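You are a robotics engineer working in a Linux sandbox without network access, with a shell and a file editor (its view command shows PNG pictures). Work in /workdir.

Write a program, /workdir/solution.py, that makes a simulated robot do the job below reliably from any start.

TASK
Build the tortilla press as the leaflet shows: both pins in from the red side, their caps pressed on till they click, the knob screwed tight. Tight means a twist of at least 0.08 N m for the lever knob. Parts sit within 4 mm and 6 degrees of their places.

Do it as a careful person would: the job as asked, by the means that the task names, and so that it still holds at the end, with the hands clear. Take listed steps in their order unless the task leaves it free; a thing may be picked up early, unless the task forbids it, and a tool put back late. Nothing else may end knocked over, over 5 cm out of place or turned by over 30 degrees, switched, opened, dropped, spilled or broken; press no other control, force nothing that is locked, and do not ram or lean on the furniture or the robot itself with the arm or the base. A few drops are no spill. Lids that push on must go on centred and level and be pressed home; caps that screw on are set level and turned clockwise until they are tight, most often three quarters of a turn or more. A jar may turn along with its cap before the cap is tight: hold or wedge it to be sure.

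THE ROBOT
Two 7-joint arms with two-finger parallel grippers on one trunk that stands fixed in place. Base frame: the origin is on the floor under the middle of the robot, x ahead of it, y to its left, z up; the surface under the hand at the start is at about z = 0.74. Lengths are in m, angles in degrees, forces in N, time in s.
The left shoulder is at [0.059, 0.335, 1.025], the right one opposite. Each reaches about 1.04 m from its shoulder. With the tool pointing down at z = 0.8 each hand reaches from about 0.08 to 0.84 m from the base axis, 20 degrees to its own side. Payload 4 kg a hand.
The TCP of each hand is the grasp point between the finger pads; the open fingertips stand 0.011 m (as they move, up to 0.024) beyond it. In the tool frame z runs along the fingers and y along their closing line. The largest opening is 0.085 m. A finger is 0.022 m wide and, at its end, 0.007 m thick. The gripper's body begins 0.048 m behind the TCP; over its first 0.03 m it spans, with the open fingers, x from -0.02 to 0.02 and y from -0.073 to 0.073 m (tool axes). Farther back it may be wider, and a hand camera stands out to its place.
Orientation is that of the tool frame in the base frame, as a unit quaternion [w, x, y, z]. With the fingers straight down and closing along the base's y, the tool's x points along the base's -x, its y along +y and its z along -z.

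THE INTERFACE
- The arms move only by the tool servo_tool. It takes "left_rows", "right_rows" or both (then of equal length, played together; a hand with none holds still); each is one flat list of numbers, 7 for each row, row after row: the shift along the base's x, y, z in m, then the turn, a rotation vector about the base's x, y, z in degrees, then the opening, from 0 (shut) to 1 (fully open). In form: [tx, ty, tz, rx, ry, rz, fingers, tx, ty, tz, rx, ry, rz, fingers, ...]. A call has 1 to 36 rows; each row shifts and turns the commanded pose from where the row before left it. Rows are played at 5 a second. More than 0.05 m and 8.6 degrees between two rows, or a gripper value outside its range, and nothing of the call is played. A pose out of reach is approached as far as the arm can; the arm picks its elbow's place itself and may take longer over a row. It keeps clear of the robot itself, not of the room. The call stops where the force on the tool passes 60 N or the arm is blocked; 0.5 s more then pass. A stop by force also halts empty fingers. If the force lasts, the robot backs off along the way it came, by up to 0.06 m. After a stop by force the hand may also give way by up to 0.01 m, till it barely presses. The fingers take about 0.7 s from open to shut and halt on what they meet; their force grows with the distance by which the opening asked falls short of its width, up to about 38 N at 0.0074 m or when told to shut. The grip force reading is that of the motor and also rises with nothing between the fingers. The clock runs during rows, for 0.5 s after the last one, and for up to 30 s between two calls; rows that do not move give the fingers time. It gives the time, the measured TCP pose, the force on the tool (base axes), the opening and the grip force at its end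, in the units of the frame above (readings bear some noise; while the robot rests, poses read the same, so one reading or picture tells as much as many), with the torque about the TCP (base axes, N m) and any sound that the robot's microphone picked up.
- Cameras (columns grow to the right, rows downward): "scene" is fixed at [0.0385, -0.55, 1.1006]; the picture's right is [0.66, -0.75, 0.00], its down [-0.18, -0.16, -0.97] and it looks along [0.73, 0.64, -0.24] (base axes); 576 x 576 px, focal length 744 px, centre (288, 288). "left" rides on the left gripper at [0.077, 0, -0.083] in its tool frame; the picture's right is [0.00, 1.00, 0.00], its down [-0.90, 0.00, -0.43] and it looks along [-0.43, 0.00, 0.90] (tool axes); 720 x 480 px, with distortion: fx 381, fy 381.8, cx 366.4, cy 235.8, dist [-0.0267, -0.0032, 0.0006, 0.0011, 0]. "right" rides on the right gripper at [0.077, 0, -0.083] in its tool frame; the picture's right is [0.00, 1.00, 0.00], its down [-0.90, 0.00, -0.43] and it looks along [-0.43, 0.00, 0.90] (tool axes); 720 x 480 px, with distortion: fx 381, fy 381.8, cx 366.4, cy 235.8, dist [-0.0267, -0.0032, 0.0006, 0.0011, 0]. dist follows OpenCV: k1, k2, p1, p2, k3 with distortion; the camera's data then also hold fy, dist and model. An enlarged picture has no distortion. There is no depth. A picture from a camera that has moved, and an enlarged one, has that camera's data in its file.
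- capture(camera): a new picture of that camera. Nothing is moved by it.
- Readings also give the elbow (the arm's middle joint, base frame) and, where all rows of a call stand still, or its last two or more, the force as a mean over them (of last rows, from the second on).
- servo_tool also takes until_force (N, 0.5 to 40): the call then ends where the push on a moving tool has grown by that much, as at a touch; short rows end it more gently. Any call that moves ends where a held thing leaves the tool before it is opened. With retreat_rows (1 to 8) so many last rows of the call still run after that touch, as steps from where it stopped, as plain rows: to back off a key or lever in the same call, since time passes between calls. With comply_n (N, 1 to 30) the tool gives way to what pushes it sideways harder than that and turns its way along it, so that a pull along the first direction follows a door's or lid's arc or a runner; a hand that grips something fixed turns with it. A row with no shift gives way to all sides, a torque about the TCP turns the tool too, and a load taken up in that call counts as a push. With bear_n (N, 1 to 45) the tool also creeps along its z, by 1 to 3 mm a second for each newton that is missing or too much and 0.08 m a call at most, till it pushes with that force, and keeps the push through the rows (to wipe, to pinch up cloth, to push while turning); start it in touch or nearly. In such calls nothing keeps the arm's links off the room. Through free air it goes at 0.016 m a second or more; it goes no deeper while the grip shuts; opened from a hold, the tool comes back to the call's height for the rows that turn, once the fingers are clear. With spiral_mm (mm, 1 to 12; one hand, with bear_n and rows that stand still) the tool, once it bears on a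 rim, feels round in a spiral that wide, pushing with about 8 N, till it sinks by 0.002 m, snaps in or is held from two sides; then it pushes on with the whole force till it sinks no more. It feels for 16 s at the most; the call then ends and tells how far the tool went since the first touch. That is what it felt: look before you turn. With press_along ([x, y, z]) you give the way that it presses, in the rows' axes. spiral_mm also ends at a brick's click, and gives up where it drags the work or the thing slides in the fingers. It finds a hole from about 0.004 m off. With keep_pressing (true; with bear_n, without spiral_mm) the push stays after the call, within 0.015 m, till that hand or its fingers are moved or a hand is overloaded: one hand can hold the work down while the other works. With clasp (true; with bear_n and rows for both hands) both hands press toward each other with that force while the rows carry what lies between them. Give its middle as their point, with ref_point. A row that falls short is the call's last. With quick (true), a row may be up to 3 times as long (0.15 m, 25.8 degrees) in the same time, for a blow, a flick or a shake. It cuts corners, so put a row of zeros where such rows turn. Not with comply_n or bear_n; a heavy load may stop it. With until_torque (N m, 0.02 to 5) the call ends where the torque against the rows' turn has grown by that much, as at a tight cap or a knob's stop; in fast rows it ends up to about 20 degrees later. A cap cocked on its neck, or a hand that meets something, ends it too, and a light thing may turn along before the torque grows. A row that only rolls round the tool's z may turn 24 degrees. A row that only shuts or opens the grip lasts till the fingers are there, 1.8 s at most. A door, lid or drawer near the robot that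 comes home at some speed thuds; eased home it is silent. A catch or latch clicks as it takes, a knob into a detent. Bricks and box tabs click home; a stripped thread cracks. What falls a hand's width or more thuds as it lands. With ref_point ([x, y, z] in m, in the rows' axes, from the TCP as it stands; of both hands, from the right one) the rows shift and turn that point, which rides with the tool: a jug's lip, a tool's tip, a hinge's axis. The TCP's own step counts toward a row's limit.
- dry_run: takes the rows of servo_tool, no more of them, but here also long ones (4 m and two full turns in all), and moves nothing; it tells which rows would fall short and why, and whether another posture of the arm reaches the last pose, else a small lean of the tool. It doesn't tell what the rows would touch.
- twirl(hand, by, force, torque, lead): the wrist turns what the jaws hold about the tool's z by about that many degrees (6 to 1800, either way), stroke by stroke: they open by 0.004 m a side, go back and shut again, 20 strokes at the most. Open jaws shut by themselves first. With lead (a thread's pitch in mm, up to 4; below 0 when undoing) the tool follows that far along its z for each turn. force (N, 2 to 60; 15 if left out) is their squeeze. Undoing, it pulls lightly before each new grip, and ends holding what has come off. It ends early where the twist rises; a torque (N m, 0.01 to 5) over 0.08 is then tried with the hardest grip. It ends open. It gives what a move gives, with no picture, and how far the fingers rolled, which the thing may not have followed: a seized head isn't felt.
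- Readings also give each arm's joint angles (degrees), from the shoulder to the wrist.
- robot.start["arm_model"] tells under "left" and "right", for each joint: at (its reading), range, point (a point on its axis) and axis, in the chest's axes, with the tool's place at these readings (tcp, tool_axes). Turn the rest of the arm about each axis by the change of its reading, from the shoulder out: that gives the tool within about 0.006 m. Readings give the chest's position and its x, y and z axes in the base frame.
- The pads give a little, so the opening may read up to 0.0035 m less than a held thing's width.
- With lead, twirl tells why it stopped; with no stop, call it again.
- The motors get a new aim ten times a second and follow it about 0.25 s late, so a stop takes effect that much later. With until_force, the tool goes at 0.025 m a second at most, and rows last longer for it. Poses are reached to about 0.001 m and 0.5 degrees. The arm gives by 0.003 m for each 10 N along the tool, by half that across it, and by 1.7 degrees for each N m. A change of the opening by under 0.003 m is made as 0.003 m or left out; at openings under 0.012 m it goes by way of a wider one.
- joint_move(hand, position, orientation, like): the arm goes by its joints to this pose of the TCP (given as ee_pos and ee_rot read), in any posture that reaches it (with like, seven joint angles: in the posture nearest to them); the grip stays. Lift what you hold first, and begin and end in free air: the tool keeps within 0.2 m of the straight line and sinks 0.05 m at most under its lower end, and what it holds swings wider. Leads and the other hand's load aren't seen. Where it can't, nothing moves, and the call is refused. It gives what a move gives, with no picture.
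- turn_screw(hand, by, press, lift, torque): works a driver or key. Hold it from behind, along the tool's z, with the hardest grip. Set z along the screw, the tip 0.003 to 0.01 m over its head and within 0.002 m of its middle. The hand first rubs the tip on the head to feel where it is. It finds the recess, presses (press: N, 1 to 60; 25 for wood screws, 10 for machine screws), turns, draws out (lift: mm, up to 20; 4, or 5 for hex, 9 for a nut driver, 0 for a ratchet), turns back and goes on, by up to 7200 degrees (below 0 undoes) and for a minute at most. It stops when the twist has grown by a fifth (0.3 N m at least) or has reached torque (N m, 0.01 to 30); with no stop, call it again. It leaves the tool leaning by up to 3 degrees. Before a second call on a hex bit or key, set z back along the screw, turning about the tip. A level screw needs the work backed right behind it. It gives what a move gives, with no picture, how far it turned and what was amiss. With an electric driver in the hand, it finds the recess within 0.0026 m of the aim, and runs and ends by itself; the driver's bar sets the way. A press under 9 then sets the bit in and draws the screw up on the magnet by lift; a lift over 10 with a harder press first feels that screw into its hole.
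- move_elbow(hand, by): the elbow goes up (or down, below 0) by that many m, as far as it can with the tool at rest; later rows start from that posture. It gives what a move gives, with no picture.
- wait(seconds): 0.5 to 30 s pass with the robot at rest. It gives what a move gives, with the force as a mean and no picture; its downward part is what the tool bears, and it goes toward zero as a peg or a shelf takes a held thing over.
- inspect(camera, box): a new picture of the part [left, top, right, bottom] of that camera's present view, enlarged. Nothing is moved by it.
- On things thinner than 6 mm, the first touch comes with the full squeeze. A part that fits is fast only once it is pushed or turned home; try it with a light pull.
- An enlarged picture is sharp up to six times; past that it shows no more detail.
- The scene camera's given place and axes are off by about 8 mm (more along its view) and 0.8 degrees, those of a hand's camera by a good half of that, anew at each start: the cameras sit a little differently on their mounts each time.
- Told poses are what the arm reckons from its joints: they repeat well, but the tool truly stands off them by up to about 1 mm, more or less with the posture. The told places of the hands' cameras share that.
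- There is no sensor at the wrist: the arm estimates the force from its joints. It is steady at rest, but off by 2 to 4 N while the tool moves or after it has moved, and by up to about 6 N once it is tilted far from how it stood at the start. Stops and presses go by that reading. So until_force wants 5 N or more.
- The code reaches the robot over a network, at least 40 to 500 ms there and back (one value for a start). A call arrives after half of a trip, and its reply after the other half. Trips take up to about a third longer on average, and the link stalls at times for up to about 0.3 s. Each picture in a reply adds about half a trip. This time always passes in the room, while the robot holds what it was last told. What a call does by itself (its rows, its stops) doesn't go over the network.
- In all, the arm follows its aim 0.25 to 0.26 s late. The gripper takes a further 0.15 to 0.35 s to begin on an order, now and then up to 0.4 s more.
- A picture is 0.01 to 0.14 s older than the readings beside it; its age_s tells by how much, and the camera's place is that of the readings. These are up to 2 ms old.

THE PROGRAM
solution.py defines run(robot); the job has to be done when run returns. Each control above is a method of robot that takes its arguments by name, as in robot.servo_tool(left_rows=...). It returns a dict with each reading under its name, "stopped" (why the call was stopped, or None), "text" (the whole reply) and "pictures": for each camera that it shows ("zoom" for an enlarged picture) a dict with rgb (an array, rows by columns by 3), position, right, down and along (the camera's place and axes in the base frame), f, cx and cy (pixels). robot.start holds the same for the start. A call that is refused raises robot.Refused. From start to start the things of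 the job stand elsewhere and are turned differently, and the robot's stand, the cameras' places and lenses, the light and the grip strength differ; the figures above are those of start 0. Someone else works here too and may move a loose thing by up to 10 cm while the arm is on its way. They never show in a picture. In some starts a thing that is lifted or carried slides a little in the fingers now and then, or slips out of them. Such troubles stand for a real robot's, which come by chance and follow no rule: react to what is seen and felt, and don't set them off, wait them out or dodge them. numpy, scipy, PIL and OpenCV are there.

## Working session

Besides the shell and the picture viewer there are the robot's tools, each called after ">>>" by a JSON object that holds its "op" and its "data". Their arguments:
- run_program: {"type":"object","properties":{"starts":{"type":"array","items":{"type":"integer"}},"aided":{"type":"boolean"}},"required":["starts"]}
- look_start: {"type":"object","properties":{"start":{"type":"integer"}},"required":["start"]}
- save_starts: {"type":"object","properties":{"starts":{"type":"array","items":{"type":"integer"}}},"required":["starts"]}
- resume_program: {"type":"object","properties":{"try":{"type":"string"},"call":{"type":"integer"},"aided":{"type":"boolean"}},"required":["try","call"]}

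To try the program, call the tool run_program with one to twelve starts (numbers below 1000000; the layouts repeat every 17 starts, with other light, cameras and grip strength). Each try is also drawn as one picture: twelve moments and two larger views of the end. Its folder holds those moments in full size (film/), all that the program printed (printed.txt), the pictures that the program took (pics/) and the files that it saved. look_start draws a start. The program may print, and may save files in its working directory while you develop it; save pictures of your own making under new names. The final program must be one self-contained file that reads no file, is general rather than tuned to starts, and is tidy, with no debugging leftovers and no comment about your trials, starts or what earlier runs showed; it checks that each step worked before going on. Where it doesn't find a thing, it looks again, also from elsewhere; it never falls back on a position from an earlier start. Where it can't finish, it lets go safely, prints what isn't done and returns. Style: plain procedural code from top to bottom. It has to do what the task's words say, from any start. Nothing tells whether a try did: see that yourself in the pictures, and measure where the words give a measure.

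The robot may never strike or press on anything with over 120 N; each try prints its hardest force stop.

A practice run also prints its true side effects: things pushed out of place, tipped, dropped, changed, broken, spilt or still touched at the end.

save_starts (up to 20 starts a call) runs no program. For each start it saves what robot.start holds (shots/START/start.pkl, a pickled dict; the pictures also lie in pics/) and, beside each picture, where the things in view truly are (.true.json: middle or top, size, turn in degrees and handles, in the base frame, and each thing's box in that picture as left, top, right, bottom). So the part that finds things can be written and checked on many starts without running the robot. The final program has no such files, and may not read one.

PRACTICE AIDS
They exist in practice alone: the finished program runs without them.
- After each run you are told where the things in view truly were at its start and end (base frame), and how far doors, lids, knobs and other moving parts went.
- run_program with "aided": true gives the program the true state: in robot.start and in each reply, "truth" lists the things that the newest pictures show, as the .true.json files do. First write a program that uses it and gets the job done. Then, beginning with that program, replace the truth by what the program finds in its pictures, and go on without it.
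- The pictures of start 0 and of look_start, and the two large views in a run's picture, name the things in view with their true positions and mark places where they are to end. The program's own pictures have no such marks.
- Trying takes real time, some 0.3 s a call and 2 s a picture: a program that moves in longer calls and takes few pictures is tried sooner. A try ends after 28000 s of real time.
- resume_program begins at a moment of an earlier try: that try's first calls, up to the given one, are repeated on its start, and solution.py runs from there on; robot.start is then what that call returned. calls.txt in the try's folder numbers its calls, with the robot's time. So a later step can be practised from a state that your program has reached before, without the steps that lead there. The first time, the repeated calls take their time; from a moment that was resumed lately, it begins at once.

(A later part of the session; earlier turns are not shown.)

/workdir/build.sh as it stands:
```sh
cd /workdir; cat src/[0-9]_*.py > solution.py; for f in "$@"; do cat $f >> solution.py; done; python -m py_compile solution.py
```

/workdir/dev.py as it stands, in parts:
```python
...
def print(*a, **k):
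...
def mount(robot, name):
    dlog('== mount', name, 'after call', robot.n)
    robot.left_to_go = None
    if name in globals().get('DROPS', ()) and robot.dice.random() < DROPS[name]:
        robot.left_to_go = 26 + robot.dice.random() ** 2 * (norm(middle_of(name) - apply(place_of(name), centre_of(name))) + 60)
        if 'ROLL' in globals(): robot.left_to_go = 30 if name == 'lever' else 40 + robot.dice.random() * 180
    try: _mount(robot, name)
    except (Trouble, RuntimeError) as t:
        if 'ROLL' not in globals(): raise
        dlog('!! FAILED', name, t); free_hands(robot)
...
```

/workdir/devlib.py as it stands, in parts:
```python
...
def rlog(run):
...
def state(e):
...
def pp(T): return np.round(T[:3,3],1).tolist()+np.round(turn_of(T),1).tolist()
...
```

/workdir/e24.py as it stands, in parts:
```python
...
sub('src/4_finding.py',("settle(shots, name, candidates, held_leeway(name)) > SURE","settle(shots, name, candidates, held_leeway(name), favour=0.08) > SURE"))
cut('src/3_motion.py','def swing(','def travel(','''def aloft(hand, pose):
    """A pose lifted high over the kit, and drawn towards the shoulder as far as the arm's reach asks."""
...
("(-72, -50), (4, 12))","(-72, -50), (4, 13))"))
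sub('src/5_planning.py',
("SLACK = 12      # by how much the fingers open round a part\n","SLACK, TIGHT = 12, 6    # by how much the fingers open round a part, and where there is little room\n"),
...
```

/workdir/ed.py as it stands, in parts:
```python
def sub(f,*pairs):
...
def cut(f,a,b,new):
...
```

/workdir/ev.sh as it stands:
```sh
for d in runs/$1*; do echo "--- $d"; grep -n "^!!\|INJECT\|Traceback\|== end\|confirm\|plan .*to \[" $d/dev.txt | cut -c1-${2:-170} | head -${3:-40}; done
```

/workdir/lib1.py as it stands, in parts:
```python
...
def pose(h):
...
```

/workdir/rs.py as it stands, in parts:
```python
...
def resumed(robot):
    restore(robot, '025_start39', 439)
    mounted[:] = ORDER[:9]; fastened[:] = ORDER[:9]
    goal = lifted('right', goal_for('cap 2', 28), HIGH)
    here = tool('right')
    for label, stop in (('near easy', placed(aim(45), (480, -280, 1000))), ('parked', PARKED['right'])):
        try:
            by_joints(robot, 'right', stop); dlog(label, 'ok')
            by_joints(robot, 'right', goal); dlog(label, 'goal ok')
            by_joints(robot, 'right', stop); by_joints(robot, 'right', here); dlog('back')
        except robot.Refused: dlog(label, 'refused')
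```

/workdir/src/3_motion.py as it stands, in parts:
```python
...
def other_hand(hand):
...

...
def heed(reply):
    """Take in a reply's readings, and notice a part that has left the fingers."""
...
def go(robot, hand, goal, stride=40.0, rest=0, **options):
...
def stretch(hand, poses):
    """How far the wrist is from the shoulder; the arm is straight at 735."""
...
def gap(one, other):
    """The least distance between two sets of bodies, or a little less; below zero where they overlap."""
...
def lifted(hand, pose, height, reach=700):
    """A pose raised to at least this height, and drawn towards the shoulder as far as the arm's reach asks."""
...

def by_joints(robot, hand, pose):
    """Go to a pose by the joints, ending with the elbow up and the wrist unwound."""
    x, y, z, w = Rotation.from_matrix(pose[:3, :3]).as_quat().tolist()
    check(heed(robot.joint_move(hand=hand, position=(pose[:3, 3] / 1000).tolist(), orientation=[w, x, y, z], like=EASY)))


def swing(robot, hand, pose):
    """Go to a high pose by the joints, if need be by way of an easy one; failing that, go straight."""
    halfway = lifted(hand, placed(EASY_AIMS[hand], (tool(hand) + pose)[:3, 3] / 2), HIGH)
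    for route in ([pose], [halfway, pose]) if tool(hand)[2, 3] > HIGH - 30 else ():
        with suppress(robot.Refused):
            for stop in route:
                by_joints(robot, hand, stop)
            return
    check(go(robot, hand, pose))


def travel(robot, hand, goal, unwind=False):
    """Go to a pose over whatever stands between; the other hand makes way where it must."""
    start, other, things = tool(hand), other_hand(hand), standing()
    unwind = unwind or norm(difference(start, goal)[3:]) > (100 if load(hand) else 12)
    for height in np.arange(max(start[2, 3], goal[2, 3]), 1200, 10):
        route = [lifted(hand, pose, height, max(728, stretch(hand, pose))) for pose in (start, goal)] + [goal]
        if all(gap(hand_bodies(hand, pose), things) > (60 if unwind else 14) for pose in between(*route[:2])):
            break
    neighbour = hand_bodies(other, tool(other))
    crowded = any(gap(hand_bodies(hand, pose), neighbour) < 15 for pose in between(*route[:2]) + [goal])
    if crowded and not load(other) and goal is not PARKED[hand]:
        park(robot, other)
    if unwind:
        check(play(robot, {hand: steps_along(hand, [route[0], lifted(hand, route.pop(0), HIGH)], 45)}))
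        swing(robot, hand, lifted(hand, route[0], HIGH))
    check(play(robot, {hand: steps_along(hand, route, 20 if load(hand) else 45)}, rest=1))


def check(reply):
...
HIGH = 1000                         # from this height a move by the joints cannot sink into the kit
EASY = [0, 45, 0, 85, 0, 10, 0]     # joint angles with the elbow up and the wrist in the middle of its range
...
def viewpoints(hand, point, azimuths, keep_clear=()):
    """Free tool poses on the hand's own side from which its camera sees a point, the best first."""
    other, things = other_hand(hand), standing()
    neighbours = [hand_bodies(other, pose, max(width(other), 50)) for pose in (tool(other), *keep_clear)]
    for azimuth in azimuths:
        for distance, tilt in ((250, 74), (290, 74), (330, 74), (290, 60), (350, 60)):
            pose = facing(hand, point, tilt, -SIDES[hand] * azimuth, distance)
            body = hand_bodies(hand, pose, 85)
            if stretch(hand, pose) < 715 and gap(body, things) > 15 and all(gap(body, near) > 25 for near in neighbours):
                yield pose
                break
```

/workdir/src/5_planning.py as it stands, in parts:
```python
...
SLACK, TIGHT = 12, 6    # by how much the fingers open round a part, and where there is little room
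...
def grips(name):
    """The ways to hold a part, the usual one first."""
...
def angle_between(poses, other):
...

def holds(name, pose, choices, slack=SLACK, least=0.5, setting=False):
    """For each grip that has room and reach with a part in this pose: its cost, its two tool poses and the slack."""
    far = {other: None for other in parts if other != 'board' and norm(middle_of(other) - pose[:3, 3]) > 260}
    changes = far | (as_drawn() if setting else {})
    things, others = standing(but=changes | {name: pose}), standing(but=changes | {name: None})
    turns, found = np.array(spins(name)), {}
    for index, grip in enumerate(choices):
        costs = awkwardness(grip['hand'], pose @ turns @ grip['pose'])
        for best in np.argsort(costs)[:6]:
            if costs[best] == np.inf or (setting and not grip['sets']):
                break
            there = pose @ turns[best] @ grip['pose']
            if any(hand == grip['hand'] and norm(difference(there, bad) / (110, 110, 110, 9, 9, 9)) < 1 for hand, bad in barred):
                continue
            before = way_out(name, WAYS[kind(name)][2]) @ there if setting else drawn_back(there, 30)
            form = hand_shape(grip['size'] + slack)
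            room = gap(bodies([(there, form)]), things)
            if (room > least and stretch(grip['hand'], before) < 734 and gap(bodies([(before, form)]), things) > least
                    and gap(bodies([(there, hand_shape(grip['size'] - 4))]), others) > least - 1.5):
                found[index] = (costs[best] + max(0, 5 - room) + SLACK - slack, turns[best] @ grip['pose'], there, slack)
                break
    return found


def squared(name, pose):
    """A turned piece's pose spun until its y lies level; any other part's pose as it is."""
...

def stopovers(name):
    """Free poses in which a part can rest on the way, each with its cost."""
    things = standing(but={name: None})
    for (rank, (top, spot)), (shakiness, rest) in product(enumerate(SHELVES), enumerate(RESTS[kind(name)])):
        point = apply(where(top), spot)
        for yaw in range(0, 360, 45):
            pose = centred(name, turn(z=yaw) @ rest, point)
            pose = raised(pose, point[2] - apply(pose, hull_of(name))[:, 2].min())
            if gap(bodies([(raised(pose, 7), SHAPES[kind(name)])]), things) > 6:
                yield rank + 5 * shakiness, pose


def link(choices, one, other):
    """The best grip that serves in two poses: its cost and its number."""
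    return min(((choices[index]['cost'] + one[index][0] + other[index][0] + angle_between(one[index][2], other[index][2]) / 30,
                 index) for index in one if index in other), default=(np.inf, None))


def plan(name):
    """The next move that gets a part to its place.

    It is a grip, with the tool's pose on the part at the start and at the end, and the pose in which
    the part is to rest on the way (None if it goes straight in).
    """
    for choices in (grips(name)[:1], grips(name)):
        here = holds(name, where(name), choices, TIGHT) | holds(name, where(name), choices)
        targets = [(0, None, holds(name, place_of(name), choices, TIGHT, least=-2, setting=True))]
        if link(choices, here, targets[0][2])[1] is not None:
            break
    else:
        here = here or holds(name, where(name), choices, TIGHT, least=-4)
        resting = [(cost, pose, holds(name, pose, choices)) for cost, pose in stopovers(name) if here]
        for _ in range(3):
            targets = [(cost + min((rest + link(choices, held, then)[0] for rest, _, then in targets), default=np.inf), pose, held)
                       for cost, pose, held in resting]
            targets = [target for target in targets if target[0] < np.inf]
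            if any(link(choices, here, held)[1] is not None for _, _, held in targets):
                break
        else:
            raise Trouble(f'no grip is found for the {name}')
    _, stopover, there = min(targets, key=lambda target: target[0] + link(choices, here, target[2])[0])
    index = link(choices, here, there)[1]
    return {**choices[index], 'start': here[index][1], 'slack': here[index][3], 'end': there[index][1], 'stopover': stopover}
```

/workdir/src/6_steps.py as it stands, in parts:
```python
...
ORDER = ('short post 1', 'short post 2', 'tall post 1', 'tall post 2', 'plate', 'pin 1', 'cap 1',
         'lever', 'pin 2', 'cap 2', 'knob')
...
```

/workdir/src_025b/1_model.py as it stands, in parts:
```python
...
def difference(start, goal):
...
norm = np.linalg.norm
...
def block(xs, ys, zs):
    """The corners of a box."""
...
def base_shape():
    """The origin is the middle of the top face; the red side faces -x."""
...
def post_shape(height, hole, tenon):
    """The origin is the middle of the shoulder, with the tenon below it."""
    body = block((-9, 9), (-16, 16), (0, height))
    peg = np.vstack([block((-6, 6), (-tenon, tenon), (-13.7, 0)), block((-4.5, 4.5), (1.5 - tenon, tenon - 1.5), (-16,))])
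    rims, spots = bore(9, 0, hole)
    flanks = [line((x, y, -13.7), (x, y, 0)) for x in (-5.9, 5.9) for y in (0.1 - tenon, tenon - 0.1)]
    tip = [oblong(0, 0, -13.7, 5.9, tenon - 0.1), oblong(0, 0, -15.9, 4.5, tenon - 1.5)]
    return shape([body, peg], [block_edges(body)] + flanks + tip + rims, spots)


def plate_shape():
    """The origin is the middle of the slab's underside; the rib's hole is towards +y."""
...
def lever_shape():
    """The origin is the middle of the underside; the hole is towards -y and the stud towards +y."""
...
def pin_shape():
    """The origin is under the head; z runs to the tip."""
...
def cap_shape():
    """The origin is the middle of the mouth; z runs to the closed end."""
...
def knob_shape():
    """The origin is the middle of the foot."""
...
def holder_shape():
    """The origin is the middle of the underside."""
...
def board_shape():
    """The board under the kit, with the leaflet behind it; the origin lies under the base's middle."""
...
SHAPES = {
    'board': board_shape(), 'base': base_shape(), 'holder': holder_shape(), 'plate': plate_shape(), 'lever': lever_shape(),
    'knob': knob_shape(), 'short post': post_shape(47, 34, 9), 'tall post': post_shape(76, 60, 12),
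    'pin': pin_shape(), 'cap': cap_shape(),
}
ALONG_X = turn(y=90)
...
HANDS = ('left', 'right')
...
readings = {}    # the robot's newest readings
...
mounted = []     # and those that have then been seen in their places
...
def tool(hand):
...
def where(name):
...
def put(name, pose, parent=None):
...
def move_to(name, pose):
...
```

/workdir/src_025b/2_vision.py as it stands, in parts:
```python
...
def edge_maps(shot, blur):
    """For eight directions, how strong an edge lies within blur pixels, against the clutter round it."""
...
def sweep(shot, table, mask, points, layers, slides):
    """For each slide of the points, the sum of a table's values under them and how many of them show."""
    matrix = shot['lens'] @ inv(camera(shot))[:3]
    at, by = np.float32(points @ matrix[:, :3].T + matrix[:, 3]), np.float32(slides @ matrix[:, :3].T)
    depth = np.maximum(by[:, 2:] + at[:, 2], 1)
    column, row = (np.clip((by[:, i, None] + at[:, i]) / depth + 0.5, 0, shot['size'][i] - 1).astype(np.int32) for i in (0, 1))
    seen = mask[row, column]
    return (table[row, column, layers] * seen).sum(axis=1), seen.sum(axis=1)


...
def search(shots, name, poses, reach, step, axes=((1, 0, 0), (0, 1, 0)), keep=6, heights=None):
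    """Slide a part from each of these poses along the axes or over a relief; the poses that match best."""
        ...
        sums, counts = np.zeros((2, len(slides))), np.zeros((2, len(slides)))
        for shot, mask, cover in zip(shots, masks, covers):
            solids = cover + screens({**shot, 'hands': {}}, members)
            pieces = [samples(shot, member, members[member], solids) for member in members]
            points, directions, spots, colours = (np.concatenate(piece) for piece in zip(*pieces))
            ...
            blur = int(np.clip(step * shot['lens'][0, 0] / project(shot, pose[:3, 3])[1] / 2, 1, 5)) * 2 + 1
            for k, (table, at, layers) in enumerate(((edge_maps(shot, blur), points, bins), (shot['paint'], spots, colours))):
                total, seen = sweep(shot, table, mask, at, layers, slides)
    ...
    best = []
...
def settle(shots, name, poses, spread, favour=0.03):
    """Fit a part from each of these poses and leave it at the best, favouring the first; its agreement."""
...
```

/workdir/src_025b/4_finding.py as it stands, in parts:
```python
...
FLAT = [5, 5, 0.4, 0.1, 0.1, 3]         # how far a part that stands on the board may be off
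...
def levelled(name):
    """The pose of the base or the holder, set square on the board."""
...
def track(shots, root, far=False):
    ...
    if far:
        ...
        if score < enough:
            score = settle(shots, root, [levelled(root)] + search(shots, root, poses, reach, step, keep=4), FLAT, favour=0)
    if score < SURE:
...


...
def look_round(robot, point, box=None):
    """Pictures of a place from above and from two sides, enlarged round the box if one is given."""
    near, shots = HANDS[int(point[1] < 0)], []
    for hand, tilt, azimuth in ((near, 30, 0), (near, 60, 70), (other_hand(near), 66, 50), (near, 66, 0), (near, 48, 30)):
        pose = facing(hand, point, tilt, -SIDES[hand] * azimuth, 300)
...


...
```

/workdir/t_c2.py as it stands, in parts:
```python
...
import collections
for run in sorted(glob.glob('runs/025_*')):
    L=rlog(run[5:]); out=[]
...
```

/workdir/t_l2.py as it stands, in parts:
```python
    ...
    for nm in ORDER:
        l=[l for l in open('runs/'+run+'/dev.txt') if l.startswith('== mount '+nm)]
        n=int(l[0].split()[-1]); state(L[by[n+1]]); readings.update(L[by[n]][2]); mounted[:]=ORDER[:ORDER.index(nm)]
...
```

```bash
cd /workdir && python - <<'E'
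from ed import *
cut('src/3_motion.py','def by_joints(','def travel(','''def swing(robot, hand, pose):
    """Go to a high pose by the joints, ending with the elbow up and the wrist unwound; else go straight."""
    x, y, z, w = Rotation.from_matrix(pose[:3, :3]).as_quat().tolist()
    if tool(hand)[2, 3] > HIGH - 30:
        with suppress(robot.Refused):
            return heed(robot.joint_move(hand=hand, position=(pose[:3, 3] / 1000).tolist(),
                                         orientation=[w, x, y, z], like=EASY))
    return go(robot, hand, pose)


''')
sub('src/3_motion.py',("        swing(robot, hand, lifted(hand, route[0], HIGH))\n","        check(swing(robot, hand, lifted(hand, route[0], HIGH)))\n"))
cut('src/5_planning.py','def link(','def plan(','''def link(choices, one, other):
    """The best grip that serves in two poses, with no greater turn than a wrist makes easily: its cost and number."""
    turns = {index: angle_between(one[index][2], other[index][2]) for index in one if index in other}
    return min(((choices[index]['cost'] + one[index][0] + other[index][0] + angle / 30, index)
                for index, angle in turns.items() if angle < 140), default=(np.inf, None))


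''')
E
cat t_p4.py | head -40; cat > t_s2.py <<'E'
from devlib import *
L=rlog('025_start39'); by={e[6]:i for i,e in enumerate(L)}
state(L[by[430]]); mounted[:]=ORDER[:9]; nm='cap 2'
for _ in range(3):
    move_to(nm,squared(nm,where(nm))); t=time.time(); m=plan(nm)
    print(m['hand'],m['size'],np.round((where(nm)@m['start'])[:3,:3],2).tolist(), m['stopover'] is not None and pp(m['stopover']), round(time.time()-t,1))
    if m['stopover'] is None: break
    put(nm,m['stopover'])
for run in sorted(glob.glob('runs/025_*')):
    run=run[5:]; L=rlog(run); by={e[6]:i for i,e in enumerate(L)}; out=[]
    for nm in ORDER:
        l=[l for l in open('runs/'+run+'/dev.txt') if l.startswith('== mount '+nm)]
        if not l: continue
        n=int(l[0].split()[-1])
        if n+1 not in by: continue
        state(L[by[n+1]]); readings.update(L[by[n]][2]); mounted[:]=ORDER[:ORDER.index(nm)]
        move_to(nm,squared(nm,where(nm))); m=plan(nm)
        if m['cost']!=grips(nm)[0]['cost'] or m['hand']!=grips(nm)[0]['hand'] or not np.allclose(m['pose'],grips(nm)[0]['pose']): out.append((nm,m['hand'],m['stopover'] is not None))
    print(run,out)
E
python t_s2.py
```

```text
from t_p3 import *
L=rlog('022_start11'); state(L[-1])
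for name in ('tall post 2','short post 1'):
    print(name,pp(where(name))); before=dict(parts)
    for n in ('plate','lever'): put(n,shift(725,330,748) if n=='plate' else shift(590,282,748))
    chain(name); parts.update(before)
right 20 [[-0.94, -0.0, -0.35], [-0.0, 1.0, -0.0], [0.35, 0.0, -0.94]] [585.9, 48.4, 758.0, -35.2, 84.9, 35.2] 25.3
right 20 [[0.66, 0.71, 0.24], [0.66, -0.71, 0.24], [0.34, 0.0, -0.94]] False 0.0
025_start31 []
025_start32 []
025_start33 []
025_start34 []
025_start35 []
025_start36 []
025_start37 []
025_start38 []
025_start39 []
025_start40 []
025_start41 []
025_start42 []
```

```bash
cd /workdir && sh build.sh && awk 'length>120{print FILENAME":"FNR": "length}' src/*.py; python -m pyflakes solution.py 2>&1 | head; wc -l solution.py
```

```text
src/1_model.py:145: 122
src/1_model.py:236: 123
src/2_vision.py:252: 127
src/2_vision.py:299: 126
src/3_motion.py:226: 121
src/4_finding.py:126: 123
src/4_finding.py:150: 122
src/5_planning.py:90: 129
src/5_planning.py:97: 121
src/5_planning.py:144: 131
src/5_planning.py:153: 125
python3.13: No module named pyflakes
1699 solution.py
```

```bash
cd /workdir && python - <<'E'
from ed import *
sub('src/1_model.py',
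("    peg = np.vstack([block((-6, 6), (-tenon, tenon), (-13.7, 0)), block((-4.5, 4.5), (1.5 - tenon, tenon - 1.5), (-16,))])",
 "    peg = np.vstack([block((-6, 6), (-tenon, tenon), (-13.7, 0)),\n                     block((-4.5, 4.5), (1.5 - tenon, tenon - 1.5), (-16,))])"),
("""    'board': board_shape(), 'base': base_shape(), 'holder': holder_shape(), 'plate': plate_shape(), 'lever': lever_shape(),
    'knob': knob_shape(), 'short post': post_shape(47, 34, 9), 'tall post': post_shape(76, 60, 12),
    'pin': pin_shape(), 'cap': cap_shape(),
""","""    'board': board_shape(), 'base': base_shape(), 'holder': holder_shape(),
    'short post': post_shape(47, 34, 9), 'tall post': post_shape(76, 60, 12),
    'plate': plate_shape(), 'lever': lever_shape(), 'pin': pin_shape(), 'cap': cap_shape(), 'knob': knob_shape(),
"""))
sub('src/2_vision.py',
("    column, row = (np.clip((by[:, i, None] + at[:, i]) / depth + 0.5, 0, shot['size'][i] - 1).astype(np.int32) for i in (0, 1))",
 "    column, row = (np.clip((by[:, i, None] + at[:, i]) / depth + 0.5, 0, shot['size'][i] - 1).astype(np.int32)\n                   for i in (0, 1))"),
("            for k, (table, at, layers) in enumerate(((edge_maps(shot, blur), points, bins), (shot['paint'], spots, colours))):",
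 "            clues = (edge_maps(shot, blur), points, bins), (shot['paint'], spots, colours)\n            for k, (table, at, layers) in enumerate(clues):"))
sub('src/3_motion.py',
("            if stretch(hand, pose) < 715 and gap(body, things) > 15 and all(gap(body, near) > 25 for near in neighbours):",
 "            free = gap(body, things) > 15 and all(gap(body, near) > 25 for near in neighbours)\n            if free and stretch(hand, pose) < 715:"))
sub('src/4_finding.py',
("            score = settle(shots, root, [levelled(root)] + search(shots, root, poses, reach, step, keep=4), FLAT, favour=0)",
 "            candidates = [levelled(root)] + search(shots, root, poses, reach, step, keep=4)\n            score = settle(shots, root, candidates, FLAT, favour=0)"),
("""    near, shots = HANDS[int(point[1] < 0)], []
    for hand, tilt, azimuth in ((near, 30, 0), (near, 60, 70), (other_hand(near), 66, 50), (near, 66, 0), (near, 48, 30)):""",
"""    near, far = HANDS if point[1] >= 0 else HANDS[::-1]
    shots = []
    for hand, tilt, azimuth in ((near, 30, 0), (near, 60, 70), (far, 66, 50), (near, 66, 0), (near, 48, 30)):"""))
sub('src/5_planning.py',
("def holds(name, pose","""def is_barred(hand, pose):
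    return any(side == hand and norm(difference(pose, bad) / (110, 110, 110, 9, 9, 9)) < 1 for side, bad in barred)


def holds(name, pose"""),
("            if any(hand == grip['hand'] and norm(difference(there, bad) / (110, 110, 110, 9, 9, 9)) < 1 for hand, bad in barred):",
 "            if is_barred(grip['hand'], there):"),
("                found[index] = (costs[best] + max(0, 5 - room) + SLACK - slack, turns[best] @ grip['pose'], there, slack)",
 "                cost = costs[best] + max(0, 5 - room) + SLACK - slack\n                found[index] = (cost, turns[best] @ grip['pose'], there, slack)"),
("""            targets = [(cost + min((rest + link(choices, held, then)[0] for rest, _, then in targets), default=np.inf), pose, held)
                       for cost, pose, held in resting]
            targets = [target for target in targets if target[0] < np.inf]
""","""            onward = [min((rest + link(choices, held, then)[0] for rest, _, then in targets), default=np.inf)
                      for _, _, held in resting]
            targets = [(cost + rest, pose, held) for (cost, pose, held), rest in zip(resting, onward) if rest < np.inf]
"""),
("    return {**choices[index], 'start': here[index][1], 'slack': here[index][3], 'end': there[index][1], 'stopover': stopover}",
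 "    _, start, _, slack = here[index]\n    return {**choices[index], 'start': start, 'slack': slack, 'end': there[index][1], 'stopover': stopover}"))
E
sh build.sh dev.py && awk 'length>120{print FILENAME":"FNR": "length}' src/*.py; python t_s2.py | head -4; cp -r src src_029
```

```text
right 20 [[-0.94, -0.0, -0.35], [-0.0, 1.0, -0.0], [0.35, 0.0, -0.94]] [585.9, 48.4, 758.0, -35.2, 84.9, 35.2] 25.0
right 20 [[0.66, 0.71, 0.24], [0.66, -0.71, 0.24], [0.34, 0.0, -0.94]] False 0.0
025_start31 []
025_start32 []
```

>>> {"op": "run_program", "data": {"starts": [43,44,45,46,47,48,49,50,51,52,53,54]}}

```text
start 43: the program ran to its end; ended at 1237 s after 488 calls; force stops 0; side effects: none; picture: runs/029_start43/film.png
truly, at the start (base frame, m): press base middle [0.71, 0.07, 0.761], turned -90.0 degrees; short press post middle [0.78, -0.13, 0.785], turned -90.0 degrees; short press post middle [0.725, -0.13, 0.785], turned -90.0 degrees; tall press post middle [0.78, -0.21, 0.8], turned -90.0 degrees; tall press post middle [0.725, -0.21, 0.8], turned -90.0 degrees; press plate middle [0.725, 0.326, 0.772], turned -90.0 degrees; press lever middle [0.59, 0.282, 0.766], turned -90.0 degrees; hinge pin middle [0.61, -0.121, 0.77], turned -90.0 degrees; hinge pin middle [0.61, -0.176, 0.77], turned -90.0 degrees; pin cap middle [0.649, -0.241, 0.768], turned -90.0 degrees; pin cap middle [0.584, -0.241, 0.768], turned -90.0 degrees; lever knob middle [0.58, -0.045, 0.766], turned -90.0 degrees; press kit board middle [0.68, 0.07, 0.744], turned -90.0 degrees; parts holder middle [0.68, -0.18, 0.76], turned -90.0 degrees
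truly, at the end (base frame, m): press base middle [0.71, 0.07, 0.761], turned -90.0 degrees; short press post middle [0.731, 0.168, 0.789], turned -90.0 degrees; short press post middle [0.689, 0.168, 0.789], turned -90.0 degrees; tall press post middle [0.731, -0.028, 0.804], turned -91.0 degrees; tall press post middle [0.689, -0.028, 0.804], turned -90.0 degrees; press plate middle [0.711, 0.092, 0.798], turned -90.0 degrees; press lever middle [0.711, 0.087, 0.84], turned -90.0 degrees; hinge pin middle [0.709, 0.168, 0.807], turned -90.0 degrees; hinge pin middle [0.71, -0.028, 0.833], turned -90.0 degrees; pin cap middle [0.75, -0.028, 0.833], turned -90.0 degrees; pin cap middle [0.749, 0.168, 0.807], turned -90.0 degrees; lever knob middle [0.712, 0.201, 0.864], turned -69.0 degrees

start 44: the program ran to its end; ended at 1085 s after 494 calls; force stops 0; side effects: none; picture: runs/029_start44/film.png
truly, at the start (base frame, m): press base middle [0.713, 0.054, 0.761], turned -91.0 degrees; short press post middle [0.781, -0.147, 0.785], turned -91.0 degrees; short press post middle [0.726, -0.146, 0.785], turned -91.0 degrees; tall press post middle [0.78, -0.227, 0.8], turned -91.0 degrees; tall press post middle [0.725, -0.226, 0.8], turned -91.0 degrees; press plate middle [0.73, 0.31, 0.772], turned -91.0 degrees; press lever middle [0.595, 0.267, 0.766], turned -91.0 degrees; hinge pin middle [0.612, -0.136, 0.77], turned -91.0 degrees; hinge pin middle [0.611, -0.191, 0.77], turned -91.0 degrees; pin cap middle [0.649, -0.256, 0.768], turned -91.0 degrees; pin cap middle [0.584, -0.256, 0.768], turned -91.0 degrees; lever knob middle [0.582, -0.06, 0.766], turned -91.0 degrees; press kit board middle [0.683, 0.054, 0.744],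 turned -91.0 degrees
truly, at the end (base frame, m): press base middle [0.713, 0.054, 0.761], turned -91.0 degrees; short press post middle [0.735, 0.151, 0.789], turned -91.0 degrees; short press post middle [0.693, 0.152, 0.789], turned -91.0 degrees; tall press post middle [0.733, -0.045, 0.804], turned -91.0 degrees; tall press post middle [0.691, -0.044, 0.804], turned -91.0 degrees; press plate middle [0.714, 0.075, 0.798], turned -91.0 degrees; press lever middle [0.714, 0.07, 0.84], turned -91.0 degrees; hinge pin middle [0.714, 0.152, 0.807], turned -91.0 degrees; hinge pin middle [0.712, -0.044, 0.833], turned -91.0 degrees; pin cap middle [0.752, -0.045, 0.833], turned -91.0 degrees; pin cap middle [0.754, 0.151, 0.807], turned -91.0 degrees; lever knob middle [0.715, 0.184, 0.864], turned -91.0 degrees

start 45: the program ran to its end; ended at 998 s after 484 calls; force stops 0; side effects: none; picture: runs/029_start45/film.png
truly, at the start (base frame, m): press base middle [0.71, 0.07, 0.761], turned -90.0 degrees; short press post middle [0.78, -0.13, 0.785], turned -90.0 degrees; short press post middle [0.725, -0.13, 0.785], turned -90.0 degrees; tall press post middle [0.78, -0.21, 0.8], turned -90.0 degrees; tall press post middle [0.725, -0.21, 0.8], turned -90.0 degrees; press plate middle [0.725, 0.326, 0.772], turned -90.0 degrees; press lever middle [0.59, 0.282, 0.766], turned -90.0 degrees; hinge pin middle [0.61, -0.121, 0.77], turned -90.0 degrees; hinge pin middle [0.61, -0.176, 0.77], turned -90.0 degrees; pin cap middle [0.649, -0.241, 0.768], turned -90.0 degrees; pin cap middle [0.584, -0.241, 0.768], turned -90.0 degrees; lever knob middle [0.58, -0.045, 0.766], turned -90.0 degrees; press kit board middle [0.68,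 0.07, 0.744], turned -90.0 degrees; parts holder middle [0.68, -0.18, 0.76], turned -90.0 degrees
truly, at the end (base frame, m): press base middle [0.71, 0.07, 0.761], turned -90.0 degrees; short press post middle [0.731, 0.168, 0.79], turned -90.0 degrees; short press post middle [0.689, 0.168, 0.789], turned -90.0 degrees; tall press post middle [0.731, -0.028, 0.804], turned -91.0 degrees; tall press post middle [0.689, -0.028, 0.804], turned -91.0 degrees; press plate middle [0.712, 0.091, 0.798], turned -90.0 degrees; press lever middle [0.71, 0.087, 0.84], turned -90.0 degrees; hinge pin middle [0.71, 0.168, 0.807], turned -90.0 degrees; hinge pin middle [0.709, -0.028, 0.833], turned -90.0 degrees; pin cap middle [0.749, -0.028, 0.833], turned -90.0 degrees; pin cap middle [0.75, 0.168, 0.807], turned -90.0 degrees; lever knob middle [0.711, 0.202, 0.864], turned -78.0 degrees

start 46: the program ran to its end; ended at 1005 s after 450 calls; force stops 0; side effects: none; picture: runs/029_start46/film.png
truly, at the start (base frame, m): press base middle [0.71, 0.07, 0.761], turned -90.0 degrees; short press post middle [0.78, -0.13, 0.785], turned -90.0 degrees; short press post middle [0.725, -0.13, 0.785], turned -90.0 degrees; tall press post middle [0.78, -0.21, 0.8], turned -90.0 degrees; tall press post middle [0.725, -0.21, 0.8], turned -90.0 degrees; press plate middle [0.725, 0.326, 0.772], turned -90.0 degrees; press lever middle [0.59, 0.282, 0.766], turned -90.0 degrees; hinge pin middle [0.61, -0.121, 0.77], turned -90.0 degrees; hinge pin middle [0.61, -0.176, 0.77], turned -90.0 degrees; pin cap middle [0.649, -0.241, 0.768], turned -90.0 degrees; pin cap middle [0.584, -0.241, 0.768], turned -90.0 degrees; lever knob middle [0.58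, -0.045, 0.766], turned -90.0 degrees; press kit board middle [0.68, 0.07, 0.744], turned -90.0 degrees; parts holder middle [0.68, -0.18, 0.76], turned -90.0 degrees
truly, at the end (base frame, m): press base middle [0.71, 0.07, 0.761], turned -90.0 degrees; short press post middle [0.731, 0.168, 0.789], turned -90.0 degrees; short press post middle [0.689, 0.168, 0.789], turned -90.0 degrees; tall press post middle [0.731, -0.028, 0.804], turned -90.0 degrees; tall press post middle [0.689, -0.028, 0.804], turned -90.0 degrees; press plate middle [0.71, 0.092, 0.798], turned -90.0 degrees; press lever middle [0.711, 0.086, 0.84], turned -90.0 degrees; hinge pin middle [0.71, 0.168, 0.807], turned -91.0 degrees; hinge pin middle [0.71, -0.029, 0.833], turned -90.0 degrees; pin cap middle [0.75, -0.029, 0.833], turned -90.0 degrees; pin cap middle [0.75, 0.168, 0.807], turned -91.0 degrees; lever knob middle [0.711, 0.2, 0.864], turned -90.0 degrees

start 47: the program ran to its end; ended at 1063 s after 492 calls; force stops 0; side effects: none; picture: runs/029_start47/film.png
truly, at the start (base frame, m): press base middle [0.71, 0.07, 0.761], turned -90.0 degrees; short press post middle [0.78, -0.13, 0.785], turned -90.0 degrees; short press post middle [0.725, -0.13, 0.785], turned -90.0 degrees; tall press post middle [0.78, -0.21, 0.8], turned -90.0 degrees; tall press post middle [0.725, -0.21, 0.8], turned -90.0 degrees; press plate middle [0.725, 0.326, 0.772], turned -90.0 degrees; press lever middle [0.59, 0.282, 0.766], turned -90.0 degrees; hinge pin middle [0.61, -0.121, 0.77], turned -90.0 degrees; hinge pin middle [0.61, -0.176, 0.77], turned -90.0 degrees; pin cap middle [0.649, -0.241, 0.768], turned -90.0 degrees; pin cap middle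 [0.584, -0.241, 0.768], turned -90.0 degrees; lever knob middle [0.58, -0.045, 0.766], turned -90.0 degrees; press kit board middle [0.68, 0.07, 0.744], turned -90.0 degrees; parts holder middle [0.68, -0.18, 0.76], turned -90.0 degrees
truly, at the end (base frame, m): press base middle [0.71, 0.07, 0.761], turned -90.0 degrees; short press post middle [0.731, 0.168, 0.789], turned -90.0 degrees; short press post middle [0.689, 0.168, 0.789], turned -90.0 degrees; tall press post middle [0.731, -0.028, 0.804], turned -90.0 degrees; tall press post middle [0.689, -0.028, 0.804], turned -90.0 degrees; press plate middle [0.71, 0.09, 0.798], turned -91.0 degrees; press lever middle [0.712, 0.086, 0.84], turned -90.0 degrees; hinge pin middle [0.71, 0.167, 0.807], turned -90.0 degrees; hinge pin middle [0.711, -0.029, 0.833], turned -90.0 degrees; pin cap middle [0.751, -0.029, 0.834], turned -90.0 degrees; pin cap middle [0.75, 0.167, 0.807], turned -90.0 degrees; lever knob middle [0.712, 0.2, 0.864], turned -89.0 degrees

start 48: the program ran to its end; ended at 275 s after 100 calls; force stops 0; side effects: none; picture: runs/029_start48/film.png
truly, at the start (base frame, m): press base middle [0.71, 0.07, 0.761], turned -90.0 degrees; short press post middle [0.78, -0.13, 0.785], turned -90.0 degrees; short press post middle [0.725, -0.13, 0.785], turned -90.0 degrees; tall press post middle [0.78, -0.21, 0.8], turned -90.0 degrees; tall press post middle [0.725, -0.21, 0.8], turned -90.0 degrees; press plate middle [0.725, 0.326, 0.772], turned -90.0 degrees; press lever middle [0.59, 0.282, 0.766], turned -90.0 degrees; hinge pin middle [0.61, -0.121, 0.77], turned -90.0 degrees; hinge pin middle [0.61, -0.176, 0.77], turned -90.0 degrees; pin cap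 middle [0.649, -0.241, 0.768], turned -90.0 degrees; pin cap middle [0.584, -0.241, 0.768], turned -90.0 degrees; lever knob middle [0.58, -0.045, 0.766], turned -90.0 degrees; press kit board middle [0.68, 0.07, 0.744], turned -90.0 degrees; parts holder middle [0.68, -0.18, 0.76], turned -90.0 degrees
truly, at the end (base frame, m): press base middle [0.71, 0.07, 0.761], turned -90.0 degrees; short press post middle [0.78, -0.13, 0.785], turned -90.0 degrees; short press post middle [0.725, -0.13, 0.785], turned -90.0 degrees; tall press post middle [0.78, -0.21, 0.8], turned -90.0 degrees; tall press post middle [0.725, -0.21, 0.8], turned -90.0 degrees; press plate middle [0.725, 0.326, 0.772], turned -90.0 degrees; press lever middle [0.59, 0.282, 0.766], turned -90.0 degrees; hinge pin middle [0.61, -0.121, 0.77], turned -90.0 degrees; hinge pin middle [0.61, -0.176, 0.77], turned -90.0 degrees; pin cap middle [0.649, -0.241, 0.768], turned -90.0 degrees; pin cap middle [0.584, -0.241, 0.768], turned -90.0 degrees; lever knob middle [0.58, -0.045, 0.766], turned -90.0 degrees
Giving up, as the pictures of the base do not agree. Not done: short post 1, short post 2, tall post 1, tall p

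start 49: the program ran to its end; ended at 1109 s after 468 calls; force stops 0; side effects: none; picture: runs/029_start49/film.png
truly, at the start (base frame, m): press base middle [0.71, 0.07, 0.761], turned -90.0 degrees; short press post middle [0.78, -0.13, 0.785], turned -90.0 degrees; short press post middle [0.725, -0.13, 0.785], turned -90.0 degrees; tall press post middle [0.78, -0.21, 0.8], turned -90.0 degrees; tall press post middle [0.725, -0.21, 0.8], turned -90.0 degrees; press plate middle [0.725, 0.326, 0.772], turned -90.0 degrees; press lever middle [0.59, 0.282, 0.766], turned -90.0 degrees; hinge pin middle [0.61, -0.121, 0.77], turned -90.0 degrees; hinge pin middle [0.61, -0.176, 0.77], turned -90.0 degrees; pin cap middle [0.649, -0.241, 0.768], turned -90.0 degrees; pin cap middle [0.584, -0.241, 0.768], turned -90.0 degrees; lever knob middle [0.58, -0.045, 0.766], turned -90.0 degrees; parts holder middle [0.68, -0.18, 0.76], turned -90.0 degrees; press kit board middle [0.68, 0.07, 0.744], turned -90.0 degrees
truly, at the end (base frame, m): press base middle [0.71, 0.07, 0.761], turned -90.0 degrees; short press post middle [0.731, 0.168, 0.789], turned -91.0 degrees; short press post middle [0.689, 0.168, 0.789], turned -90.0 degrees; tall press post middle [0.732, -0.028, 0.804], turned -90.0 degrees; tall press post middle [0.689, -0.028, 0.804], turned -90.0 degrees; press plate middle [0.71, 0.092, 0.798], turned -90.0 degrees; press lever middle [0.711, 0.086, 0.84], turned -90.0 degrees; hinge pin middle [0.71, 0.168, 0.807], turned -91.0 degrees; hinge pin middle [0.71, -0.029, 0.833], turned -90.0 degrees; pin cap middle [0.75, -0.029, 0.834], turned -90.0 degrees; pin cap middle [0.75, 0.167, 0.807], turned -91.0 degrees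; lever knob middle [0.71, 0.201, 0.864], turned -88.0 degrees

start 50: the program ran to its end; ended at 1262 s after 521 calls; force stops 0; side effects: none; picture: runs/029_start50/film.png
truly, at the start (base frame, m): press base middle [0.719, 0.059, 0.761], turned -92.0 degrees; short press post middle [0.783, -0.143, 0.785], turned -92.0 degrees; short press post middle [0.728, -0.141, 0.785], turned -92.0 degrees; tall press post middle [0.78, -0.223, 0.8], turned -92.0 degrees; tall press post middle [0.725, -0.221, 0.8], turned -92.0 degrees; press plate middle [0.741, 0.315, 0.772], turned -92.0 degrees; press lever middle [0.605, 0.274, 0.766], turned -92.0 degrees; hinge pin middle [0.613, -0.129, 0.77], turned -92.0 degrees; hinge pin middle [0.612, -0.184, 0.77], turned -92.0 degrees; pin cap middle [0.648, -0.25, 0.768], turned -92.0 degrees; pin cap middle [0.583, -0.248, 0.768], turned -92.0 degrees; lever knob middle [0.585, -0.052, 0.766], turned -92.0 degrees; parts holder middle [0.681, -0.19, 0.76], turned -92.0 degrees; press kit board middle [0.689, 0.06, 0.744], turned -92.0 degrees
truly, at the end (base frame, m): press base middle [0.719, 0.059, 0.761], turned -92.0 degrees; short press post middle [0.742, 0.157, 0.789], turned -92.0 degrees; short press post middle [0.701, 0.158, 0.789], turned -92.0 degrees; tall press post middle [0.737, -0.04, 0.804], turned -92.0 degrees; tall press post middle [0.695, -0.039, 0.804], turned -92.0 degrees; press plate middle [0.72, 0.081, 0.798], turned -92.0 degrees; press lever middle [0.72, 0.076, 0.84], turned -92.0 degrees; hinge pin middle [0.722, 0.157, 0.807], turned -92.0 degrees; hinge pin middle [0.716, -0.039, 0.833], turned -92.0 degrees; pin cap middle [0.756, -0.04, 0.833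], turned -92.0 degrees; pin cap middle [0.761, 0.156, 0.807], turned -92.0 degrees; lever knob middle [0.724, 0.19, 0.864], turned -82.0 degrees

start 51: the program ran to its end; ended at 1048 s after 456 calls; force stops 0; side effects: none; picture: runs/029_start51/film.png
truly, at the start (base frame, m): press base middle [0.712, 0.07, 0.761], turned -89.0 degrees; short press post middle [0.785, -0.129, 0.785], turned -89.0 degrees; short press post middle [0.73, -0.13, 0.785], turned -89.0 degrees; tall press post middle [0.786, -0.209, 0.8], turned -89.0 degrees; tall press post middle [0.731, -0.21, 0.8], turned -89.0 degrees; press plate middle [0.724, 0.327, 0.772], turned -89.0 degrees; press lever middle [0.59, 0.28, 0.766], turned -89.0 degrees; hinge pin middle [0.615, -0.122, 0.77], turned -89.0 degrees; hinge pin middle [0.616, -0.177, 0.77], turned -89.0 degrees; pin cap middle [0.656, -0.242, 0.768], turned -89.0 degrees; pin cap middle [0.591, -0.242, 0.768], turned -89.0 degrees; lever knob middle [0.584, -0.047, 0.766], turned -89.0 degrees; press kit board middle [0.682, 0.07, 0.744], turned -89.0 degrees; parts holder middle [0.686, -0.18, 0.76], turned -89.0 degrees
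truly, at the end (base frame, m): press base middle [0.712, 0.07, 0.761], turned -89.0 degrees; short press post middle [0.732, 0.168, 0.789], turned -89.0 degrees; short press post middle [0.69, 0.167, 0.789], turned -89.0 degrees; tall press post middle [0.735, -0.028, 0.804], turned -90.0 degrees; tall press post middle [0.693, -0.029, 0.804], turned -90.0 degrees; press plate middle [0.712, 0.091, 0.798], turned -89.0 degrees; press lever middle [0.712, 0.086, 0.84], turned -90.0 degrees; hinge pin middle [0.71, 0.168, 0.807], turned -89.0 degrees; hinge pin middle [0.714, -0.028, 0.833], turned -89.0 degrees; pin cap middle [0.754, -0.027, 0.833], turned -89.0 degrees; pin cap middle [0.75, 0.169, 0.807], turned -89.0 degrees; lever knob middle [0.711, 0.201, 0.864], turned -78.0 degrees

start 52: the program ran to its end; ended at 1011 s after 452 calls; force stops 0; side effects: none; picture: runs/029_start52/film.png
truly, at the start (base frame, m): press base middle [0.71, 0.07, 0.761], turned -90.0 degrees; short press post middle [0.78, -0.13, 0.785], turned -90.0 degrees; short press post middle [0.725, -0.13, 0.785], turned -90.0 degrees; tall press post middle [0.78, -0.21, 0.8], turned -90.0 degrees; tall press post middle [0.725, -0.21, 0.8], turned -90.0 degrees; press plate middle [0.725, 0.326, 0.772], turned -90.0 degrees; press lever middle [0.59, 0.282, 0.766], turned -90.0 degrees; hinge pin middle [0.61, -0.121, 0.77], turned -90.0 degrees; hinge pin middle [0.61, -0.176, 0.77], turned -90.0 degrees; pin cap middle [0.649, -0.241, 0.768], turned -90.0 degrees; pin cap middle [0.584, -0.241, 0.768], turned -90.0 degrees; lever knob middle [0.58, -0.045, 0.766], turned -90.0 degrees; parts holder middle [0.68, -0.18, 0.76], turned -90.0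 degrees; press kit board middle [0.68, 0.07, 0.744], turned -90.0 degrees
truly, at the end (base frame, m): press base middle [0.71, 0.07, 0.761], turned -90.0 degrees; short press post middle [0.731, 0.168, 0.789], turned -90.0 degrees; short press post middle [0.689, 0.168, 0.789], turned -90.0 degrees; tall press post middle [0.731, -0.028, 0.804], turned -90.0 degrees; tall press post middle [0.689, -0.028, 0.804], turned -90.0 degrees; press plate middle [0.71, 0.091, 0.798], turned -90.0 degrees; press lever middle [0.711, 0.086, 0.84], turned -90.0 degrees; hinge pin middle [0.709, 0.168, 0.807], turned -90.0 degrees; hinge pin middle [0.71, -0.029, 0.833], turned -90.0 degrees; pin cap middle [0.75, -0.029, 0.833], turned -90.0 degrees; pin cap middle [0.749, 0.168, 0.807], turned -90.0 degrees; lever knob middle [0.711, 0.201, 0.864], turned -90.0 degrees

start 53: the program ran to its end; ended at 1009 s after 465 calls; force stops 0; side effects: none; picture: runs/029_start53/film.png
truly, at the start (base frame, m): press base middle [0.71, 0.07, 0.761], turned -90.0 degrees; short press post middle [0.78, -0.13, 0.785], turned -90.0 degrees; short press post middle [0.725, -0.13, 0.785], turned -90.0 degrees; tall press post middle [0.78, -0.21, 0.8], turned -90.0 degrees; tall press post middle [0.725, -0.21, 0.8], turned -90.0 degrees; press plate middle [0.725, 0.326, 0.772], turned -90.0 degrees; press lever middle [0.59, 0.282, 0.766], turned -90.0 degrees; hinge pin middle [0.61, -0.121, 0.77], turned -90.0 degrees; hinge pin middle [0.61, -0.176, 0.77], turned -90.0 degrees; pin cap middle [0.649, -0.241, 0.768], turned -90.0 degrees; pin cap middle [0.584, -0.241, 0.768], turned -90.0 degrees; lever knob middle [0.58, -0.045, 0.766], turned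 -90.0 degrees; press kit board middle [0.68, 0.07, 0.744], turned -90.0 degrees; parts holder middle [0.68, -0.18, 0.76], turned -90.0 degrees
truly, at the end (base frame, m): press base middle [0.71, 0.07, 0.761], turned -90.0 degrees; short press post middle [0.731, 0.168, 0.789], turned -90.0 degrees; short press post middle [0.689, 0.168, 0.789], turned -90.0 degrees; tall press post middle [0.731, -0.028, 0.804], turned -90.0 degrees; tall press post middle [0.689, -0.028, 0.804], turned -90.0 degrees; press plate middle [0.71, 0.091, 0.798], turned -90.0 degrees; press lever middle [0.711, 0.086, 0.84], turned -90.0 degrees; hinge pin middle [0.71, 0.167, 0.807], turned -91.0 degrees; hinge pin middle [0.709, -0.028, 0.833], turned -90.0 degrees; pin cap middle [0.749, -0.028, 0.833], turned -90.0 degrees; pin cap middle [0.75, 0.167, 0.807], turned -91.0 degrees; lever knob middle [0.711, 0.201, 0.864], turned -90.0 degrees

start 54: the program ran to its end; ended at 962 s after 468 calls; force stops 0; side effects: none; picture: runs/029_start54/film.png
truly, at the start (base frame, m): press base middle [0.708, 0.062, 0.761], turned -90.0 degrees; short press post middle [0.779, -0.138, 0.785], turned -90.0 degrees; short press post middle [0.724, -0.138, 0.785], turned -90.0 degrees; tall press post middle [0.779, -0.218, 0.8], turned -90.0 degrees; tall press post middle [0.724, -0.218, 0.8], turned -90.0 degrees; press plate middle [0.723, 0.318, 0.772], turned -90.0 degrees; press lever middle [0.588, 0.273, 0.766], turned -90.0 degrees; hinge pin middle [0.609, -0.129, 0.77], turned -90.0 degrees; hinge pin middle [0.609, -0.184, 0.77], turned -90.0 degrees; pin cap middle [0.648, -0.249, 0.768], turned -90.0 degrees; pin cap middle [0.583, -0.249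, 0.768], turned -90.0 degrees; lever knob middle [0.578, -0.054, 0.766], turned -90.0 degrees; press kit board middle [0.678, 0.062, 0.744], turned -90.0 degrees; parts holder middle [0.679, -0.188, 0.76], turned -90.0 degrees
truly, at the end (base frame, m): press base middle [0.708, 0.062, 0.761], turned -90.0 degrees; short press post middle [0.729, 0.16, 0.789], turned -90.0 degrees; short press post middle [0.687, 0.16, 0.789], turned -90.0 degrees; tall press post middle [0.73, -0.036, 0.804], turned -90.0 degrees; tall press post middle [0.688, -0.036, 0.804], turned -90.0 degrees; press plate middle [0.709, 0.084, 0.798], turned -90.0 degrees; press lever middle [0.71, 0.079, 0.84], turned -90.0 degrees; hinge pin middle [0.708, 0.16, 0.807], turned -89.0 degrees; hinge pin middle [0.709, -0.036, 0.833], turned -90.0 degrees; pin cap middle [0.749, -0.036, 0.834], turned -90.0 degrees; pin cap middle [0.748, 0.161, 0.807], turned -89.0 degrees; lever knob middle [0.71, 0.194, 0.864], turned -93.0 degrees
```

```bash
cd /workdir && sh ev.sh 029 150 8 | grep -v "== end"; grep "settle\|!!" runs/029_start48/dev.txt | cut -c1-120 | head -24; cat t_cal.py
```

```text
--- runs/029_start43
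599:!! Starting afresh, as the knob is not where it was.
642:    confirm knob True at [574.7, 11.0, 747.0, 0.0, 0.0, 60.0] zaxis [ 0. -0.  1.]
--- runs/029_start44
235:!! Starting afresh, as the plate slipped out of the left hand.
282:    confirm plate True at [732.0, 293.4, 747.6, 0.2, 0.4, -0.5] zaxis [ 0.01 -0.    1.  ]
--- runs/029_start45
--- runs/029_start46
--- runs/029_start47
233:!! Starting afresh, as the plate is not where it was.
278:    confirm plate True at [748.7, 332.3, 748.6, 0.2, 0.3, -0.1] zaxis [ 0.01 -0.    1.  ]
--- runs/029_start48
50:!! Trying again, as the pictures of the base do not agree.
99:!! Trying again, as the pictures of the base do not agree.
148:!! Giving up, as the pictures of the base do not agree. Not done: short post 1, short post 2, tall post 1, tall post 2, plate, pin 1, cap 1, lever
--- runs/029_start49
--- runs/029_start50
477:!! Starting afresh, as the lever is not seen against the press.
533:    confirm lever True at [750.4, 250.7, 747.4, -0.0, -0.1, 44.8] zaxis [-0. -0.  1.]
--- runs/029_start51
--- runs/029_start52
--- runs/029_start53
--- runs/029_start54
    settle base 0.95 at [712.1, 64.5, 768.7, 0.0, 0.1, -0.2]
    settle base 0.95 at [712.2, 64.5, 768.8, 0.1, 0.3, -0.2]
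    settle base 0.95 at [712.2, 64.5, 768.9, 0.2, 0.5, -0.2]
    settle base 0.88 at [715.2, 66.3, 782.5, 0.0, -0.2, -0.6]
    settle base 0.88 at [715.2, 66.3, 782.5, 0.0, -0.3, -0.6]
    settle base 0.83 at [713.7, 64.0, 771.8, 0.1, 0.3, -0.2]
    settle base 0.83 at [713.7, 64.0, 771.9, 0.1, 0.4, -0.1]
    settle base 0.91 at [705.9, 65.6, 773.2, 0.2, 0.0, 0.0]
    settle base 0.91 at [705.9, 65.6, 773.2, 0.2, -0.0, 0.0]
    settle base 0.91 at [704.6, 68.0, 770.9, 0.2, 0.1, -0.0]
    settle base 0.91 at [704.7, 67.9, 771.0, 0.3, 0.1, -0.0]
    settle base 0.82 at [709.0, 62.6, 784.2, 0.1, -0.5, -1.1]
    settle base 0.82 at [709.0, 62.6, 784.2, 0.1, -0.5, -1.1]
    settle base 0.85 at [712.4, 63.4, 777.5, -0.0, 0.3, -0.7]
    settle base 0.85 at [712.4, 63.4, 777.5, -0.0, 0.3, -0.7]
    settle base 0.85 at [714.9, 68.1, 782.7, 0.1, -0.0, -0.7]
    settle base 0.85 at [714.8, 68.1, 782.9, 0.1, -0.1, -0.7]
!! Trying again, as the pictures of the base do not agree.
    settle base 0.85 at [711.7, 66.4, 770.0, -0.1, 0.2, -0.4]
    settle base 0.9 at [712.0, 64.0, 768.3, 0.2, 0.3, -0.0]
    settle base 0.91 at [712.0, 64.6, 768.7, 0.0, 0.5, -0.1]
    settle base 0.87 at [714.7, 66.1, 783.5, 0.2, -0.2, -0.5]
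    settle base 0.87 at [714.7, 66.2, 783.5, 0.3, -0.2, -0.5]
    settle base 0.85 at [713.6, 64.0, 772.3, 0.1, 0.4, -0.1]
from devlib import *
import re
def solve(shots,base):
    good=[]; sc=[]
    for shot in shots:
        put('base',base)
        poses=[shift(z=z)@p for p in turned(base,(-2,-1,0,1,2)) for z in (-8,-4,0,4,8)]
        settle([shot],'base',search([shot],'base',poses,27,3),[6,6,6,.7,.7,1.5])
        s=settle([shot],'base',[where('base')],[6,6,6,.7,.7,1.5]); sc.append(round(s,2))
        if s>0.8:
            shot['jitter']=inv(camera(shot))@base@inv(where('base'))@camera(shot); good.append(shot)
    put('base',base); put('base',levelled('base'))
    fit(good,{'base':[8,8,ZS,.05,.05,2]},calibrate=True)
    return sc,good
ZS=float(sys.argv[1])
for r in sys.argv[2:]:
    L=rlog(r); parts.clear(); init_cams(L); openings.update(left=85,right=85)
    st=int(re.search(r'start(\d+)',glob.glob(f'runs/{r}*')[0]).group(1))
    t=json.load(open(glob.glob(f'shots/{st%17}/pics/*scene.true.json')[0])); b=[x for x in t['things'] if x['name']=='press base'][0]
    tb=shift(b['centre'][0]*1000,b['centre'][1]*1000,774)@turn(z=b['yaw']+90)
    shots=[shot_of(e) for e in L if e[0]=='capture'][:8]
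    t0=time.time(); sc,good=solve(shots,shift(3,-4)@tb)
    print(r,sc,np.round(difference(tb,where('base'))[[0,1,2,5]],1).tolist(),{h[0]:pp(mounts[h]) for h in HANDS},'jit',np.round([norm(s['jitter'][:3,3]) for s in good],1).tolist(),round(time.time()-t0,1))
```

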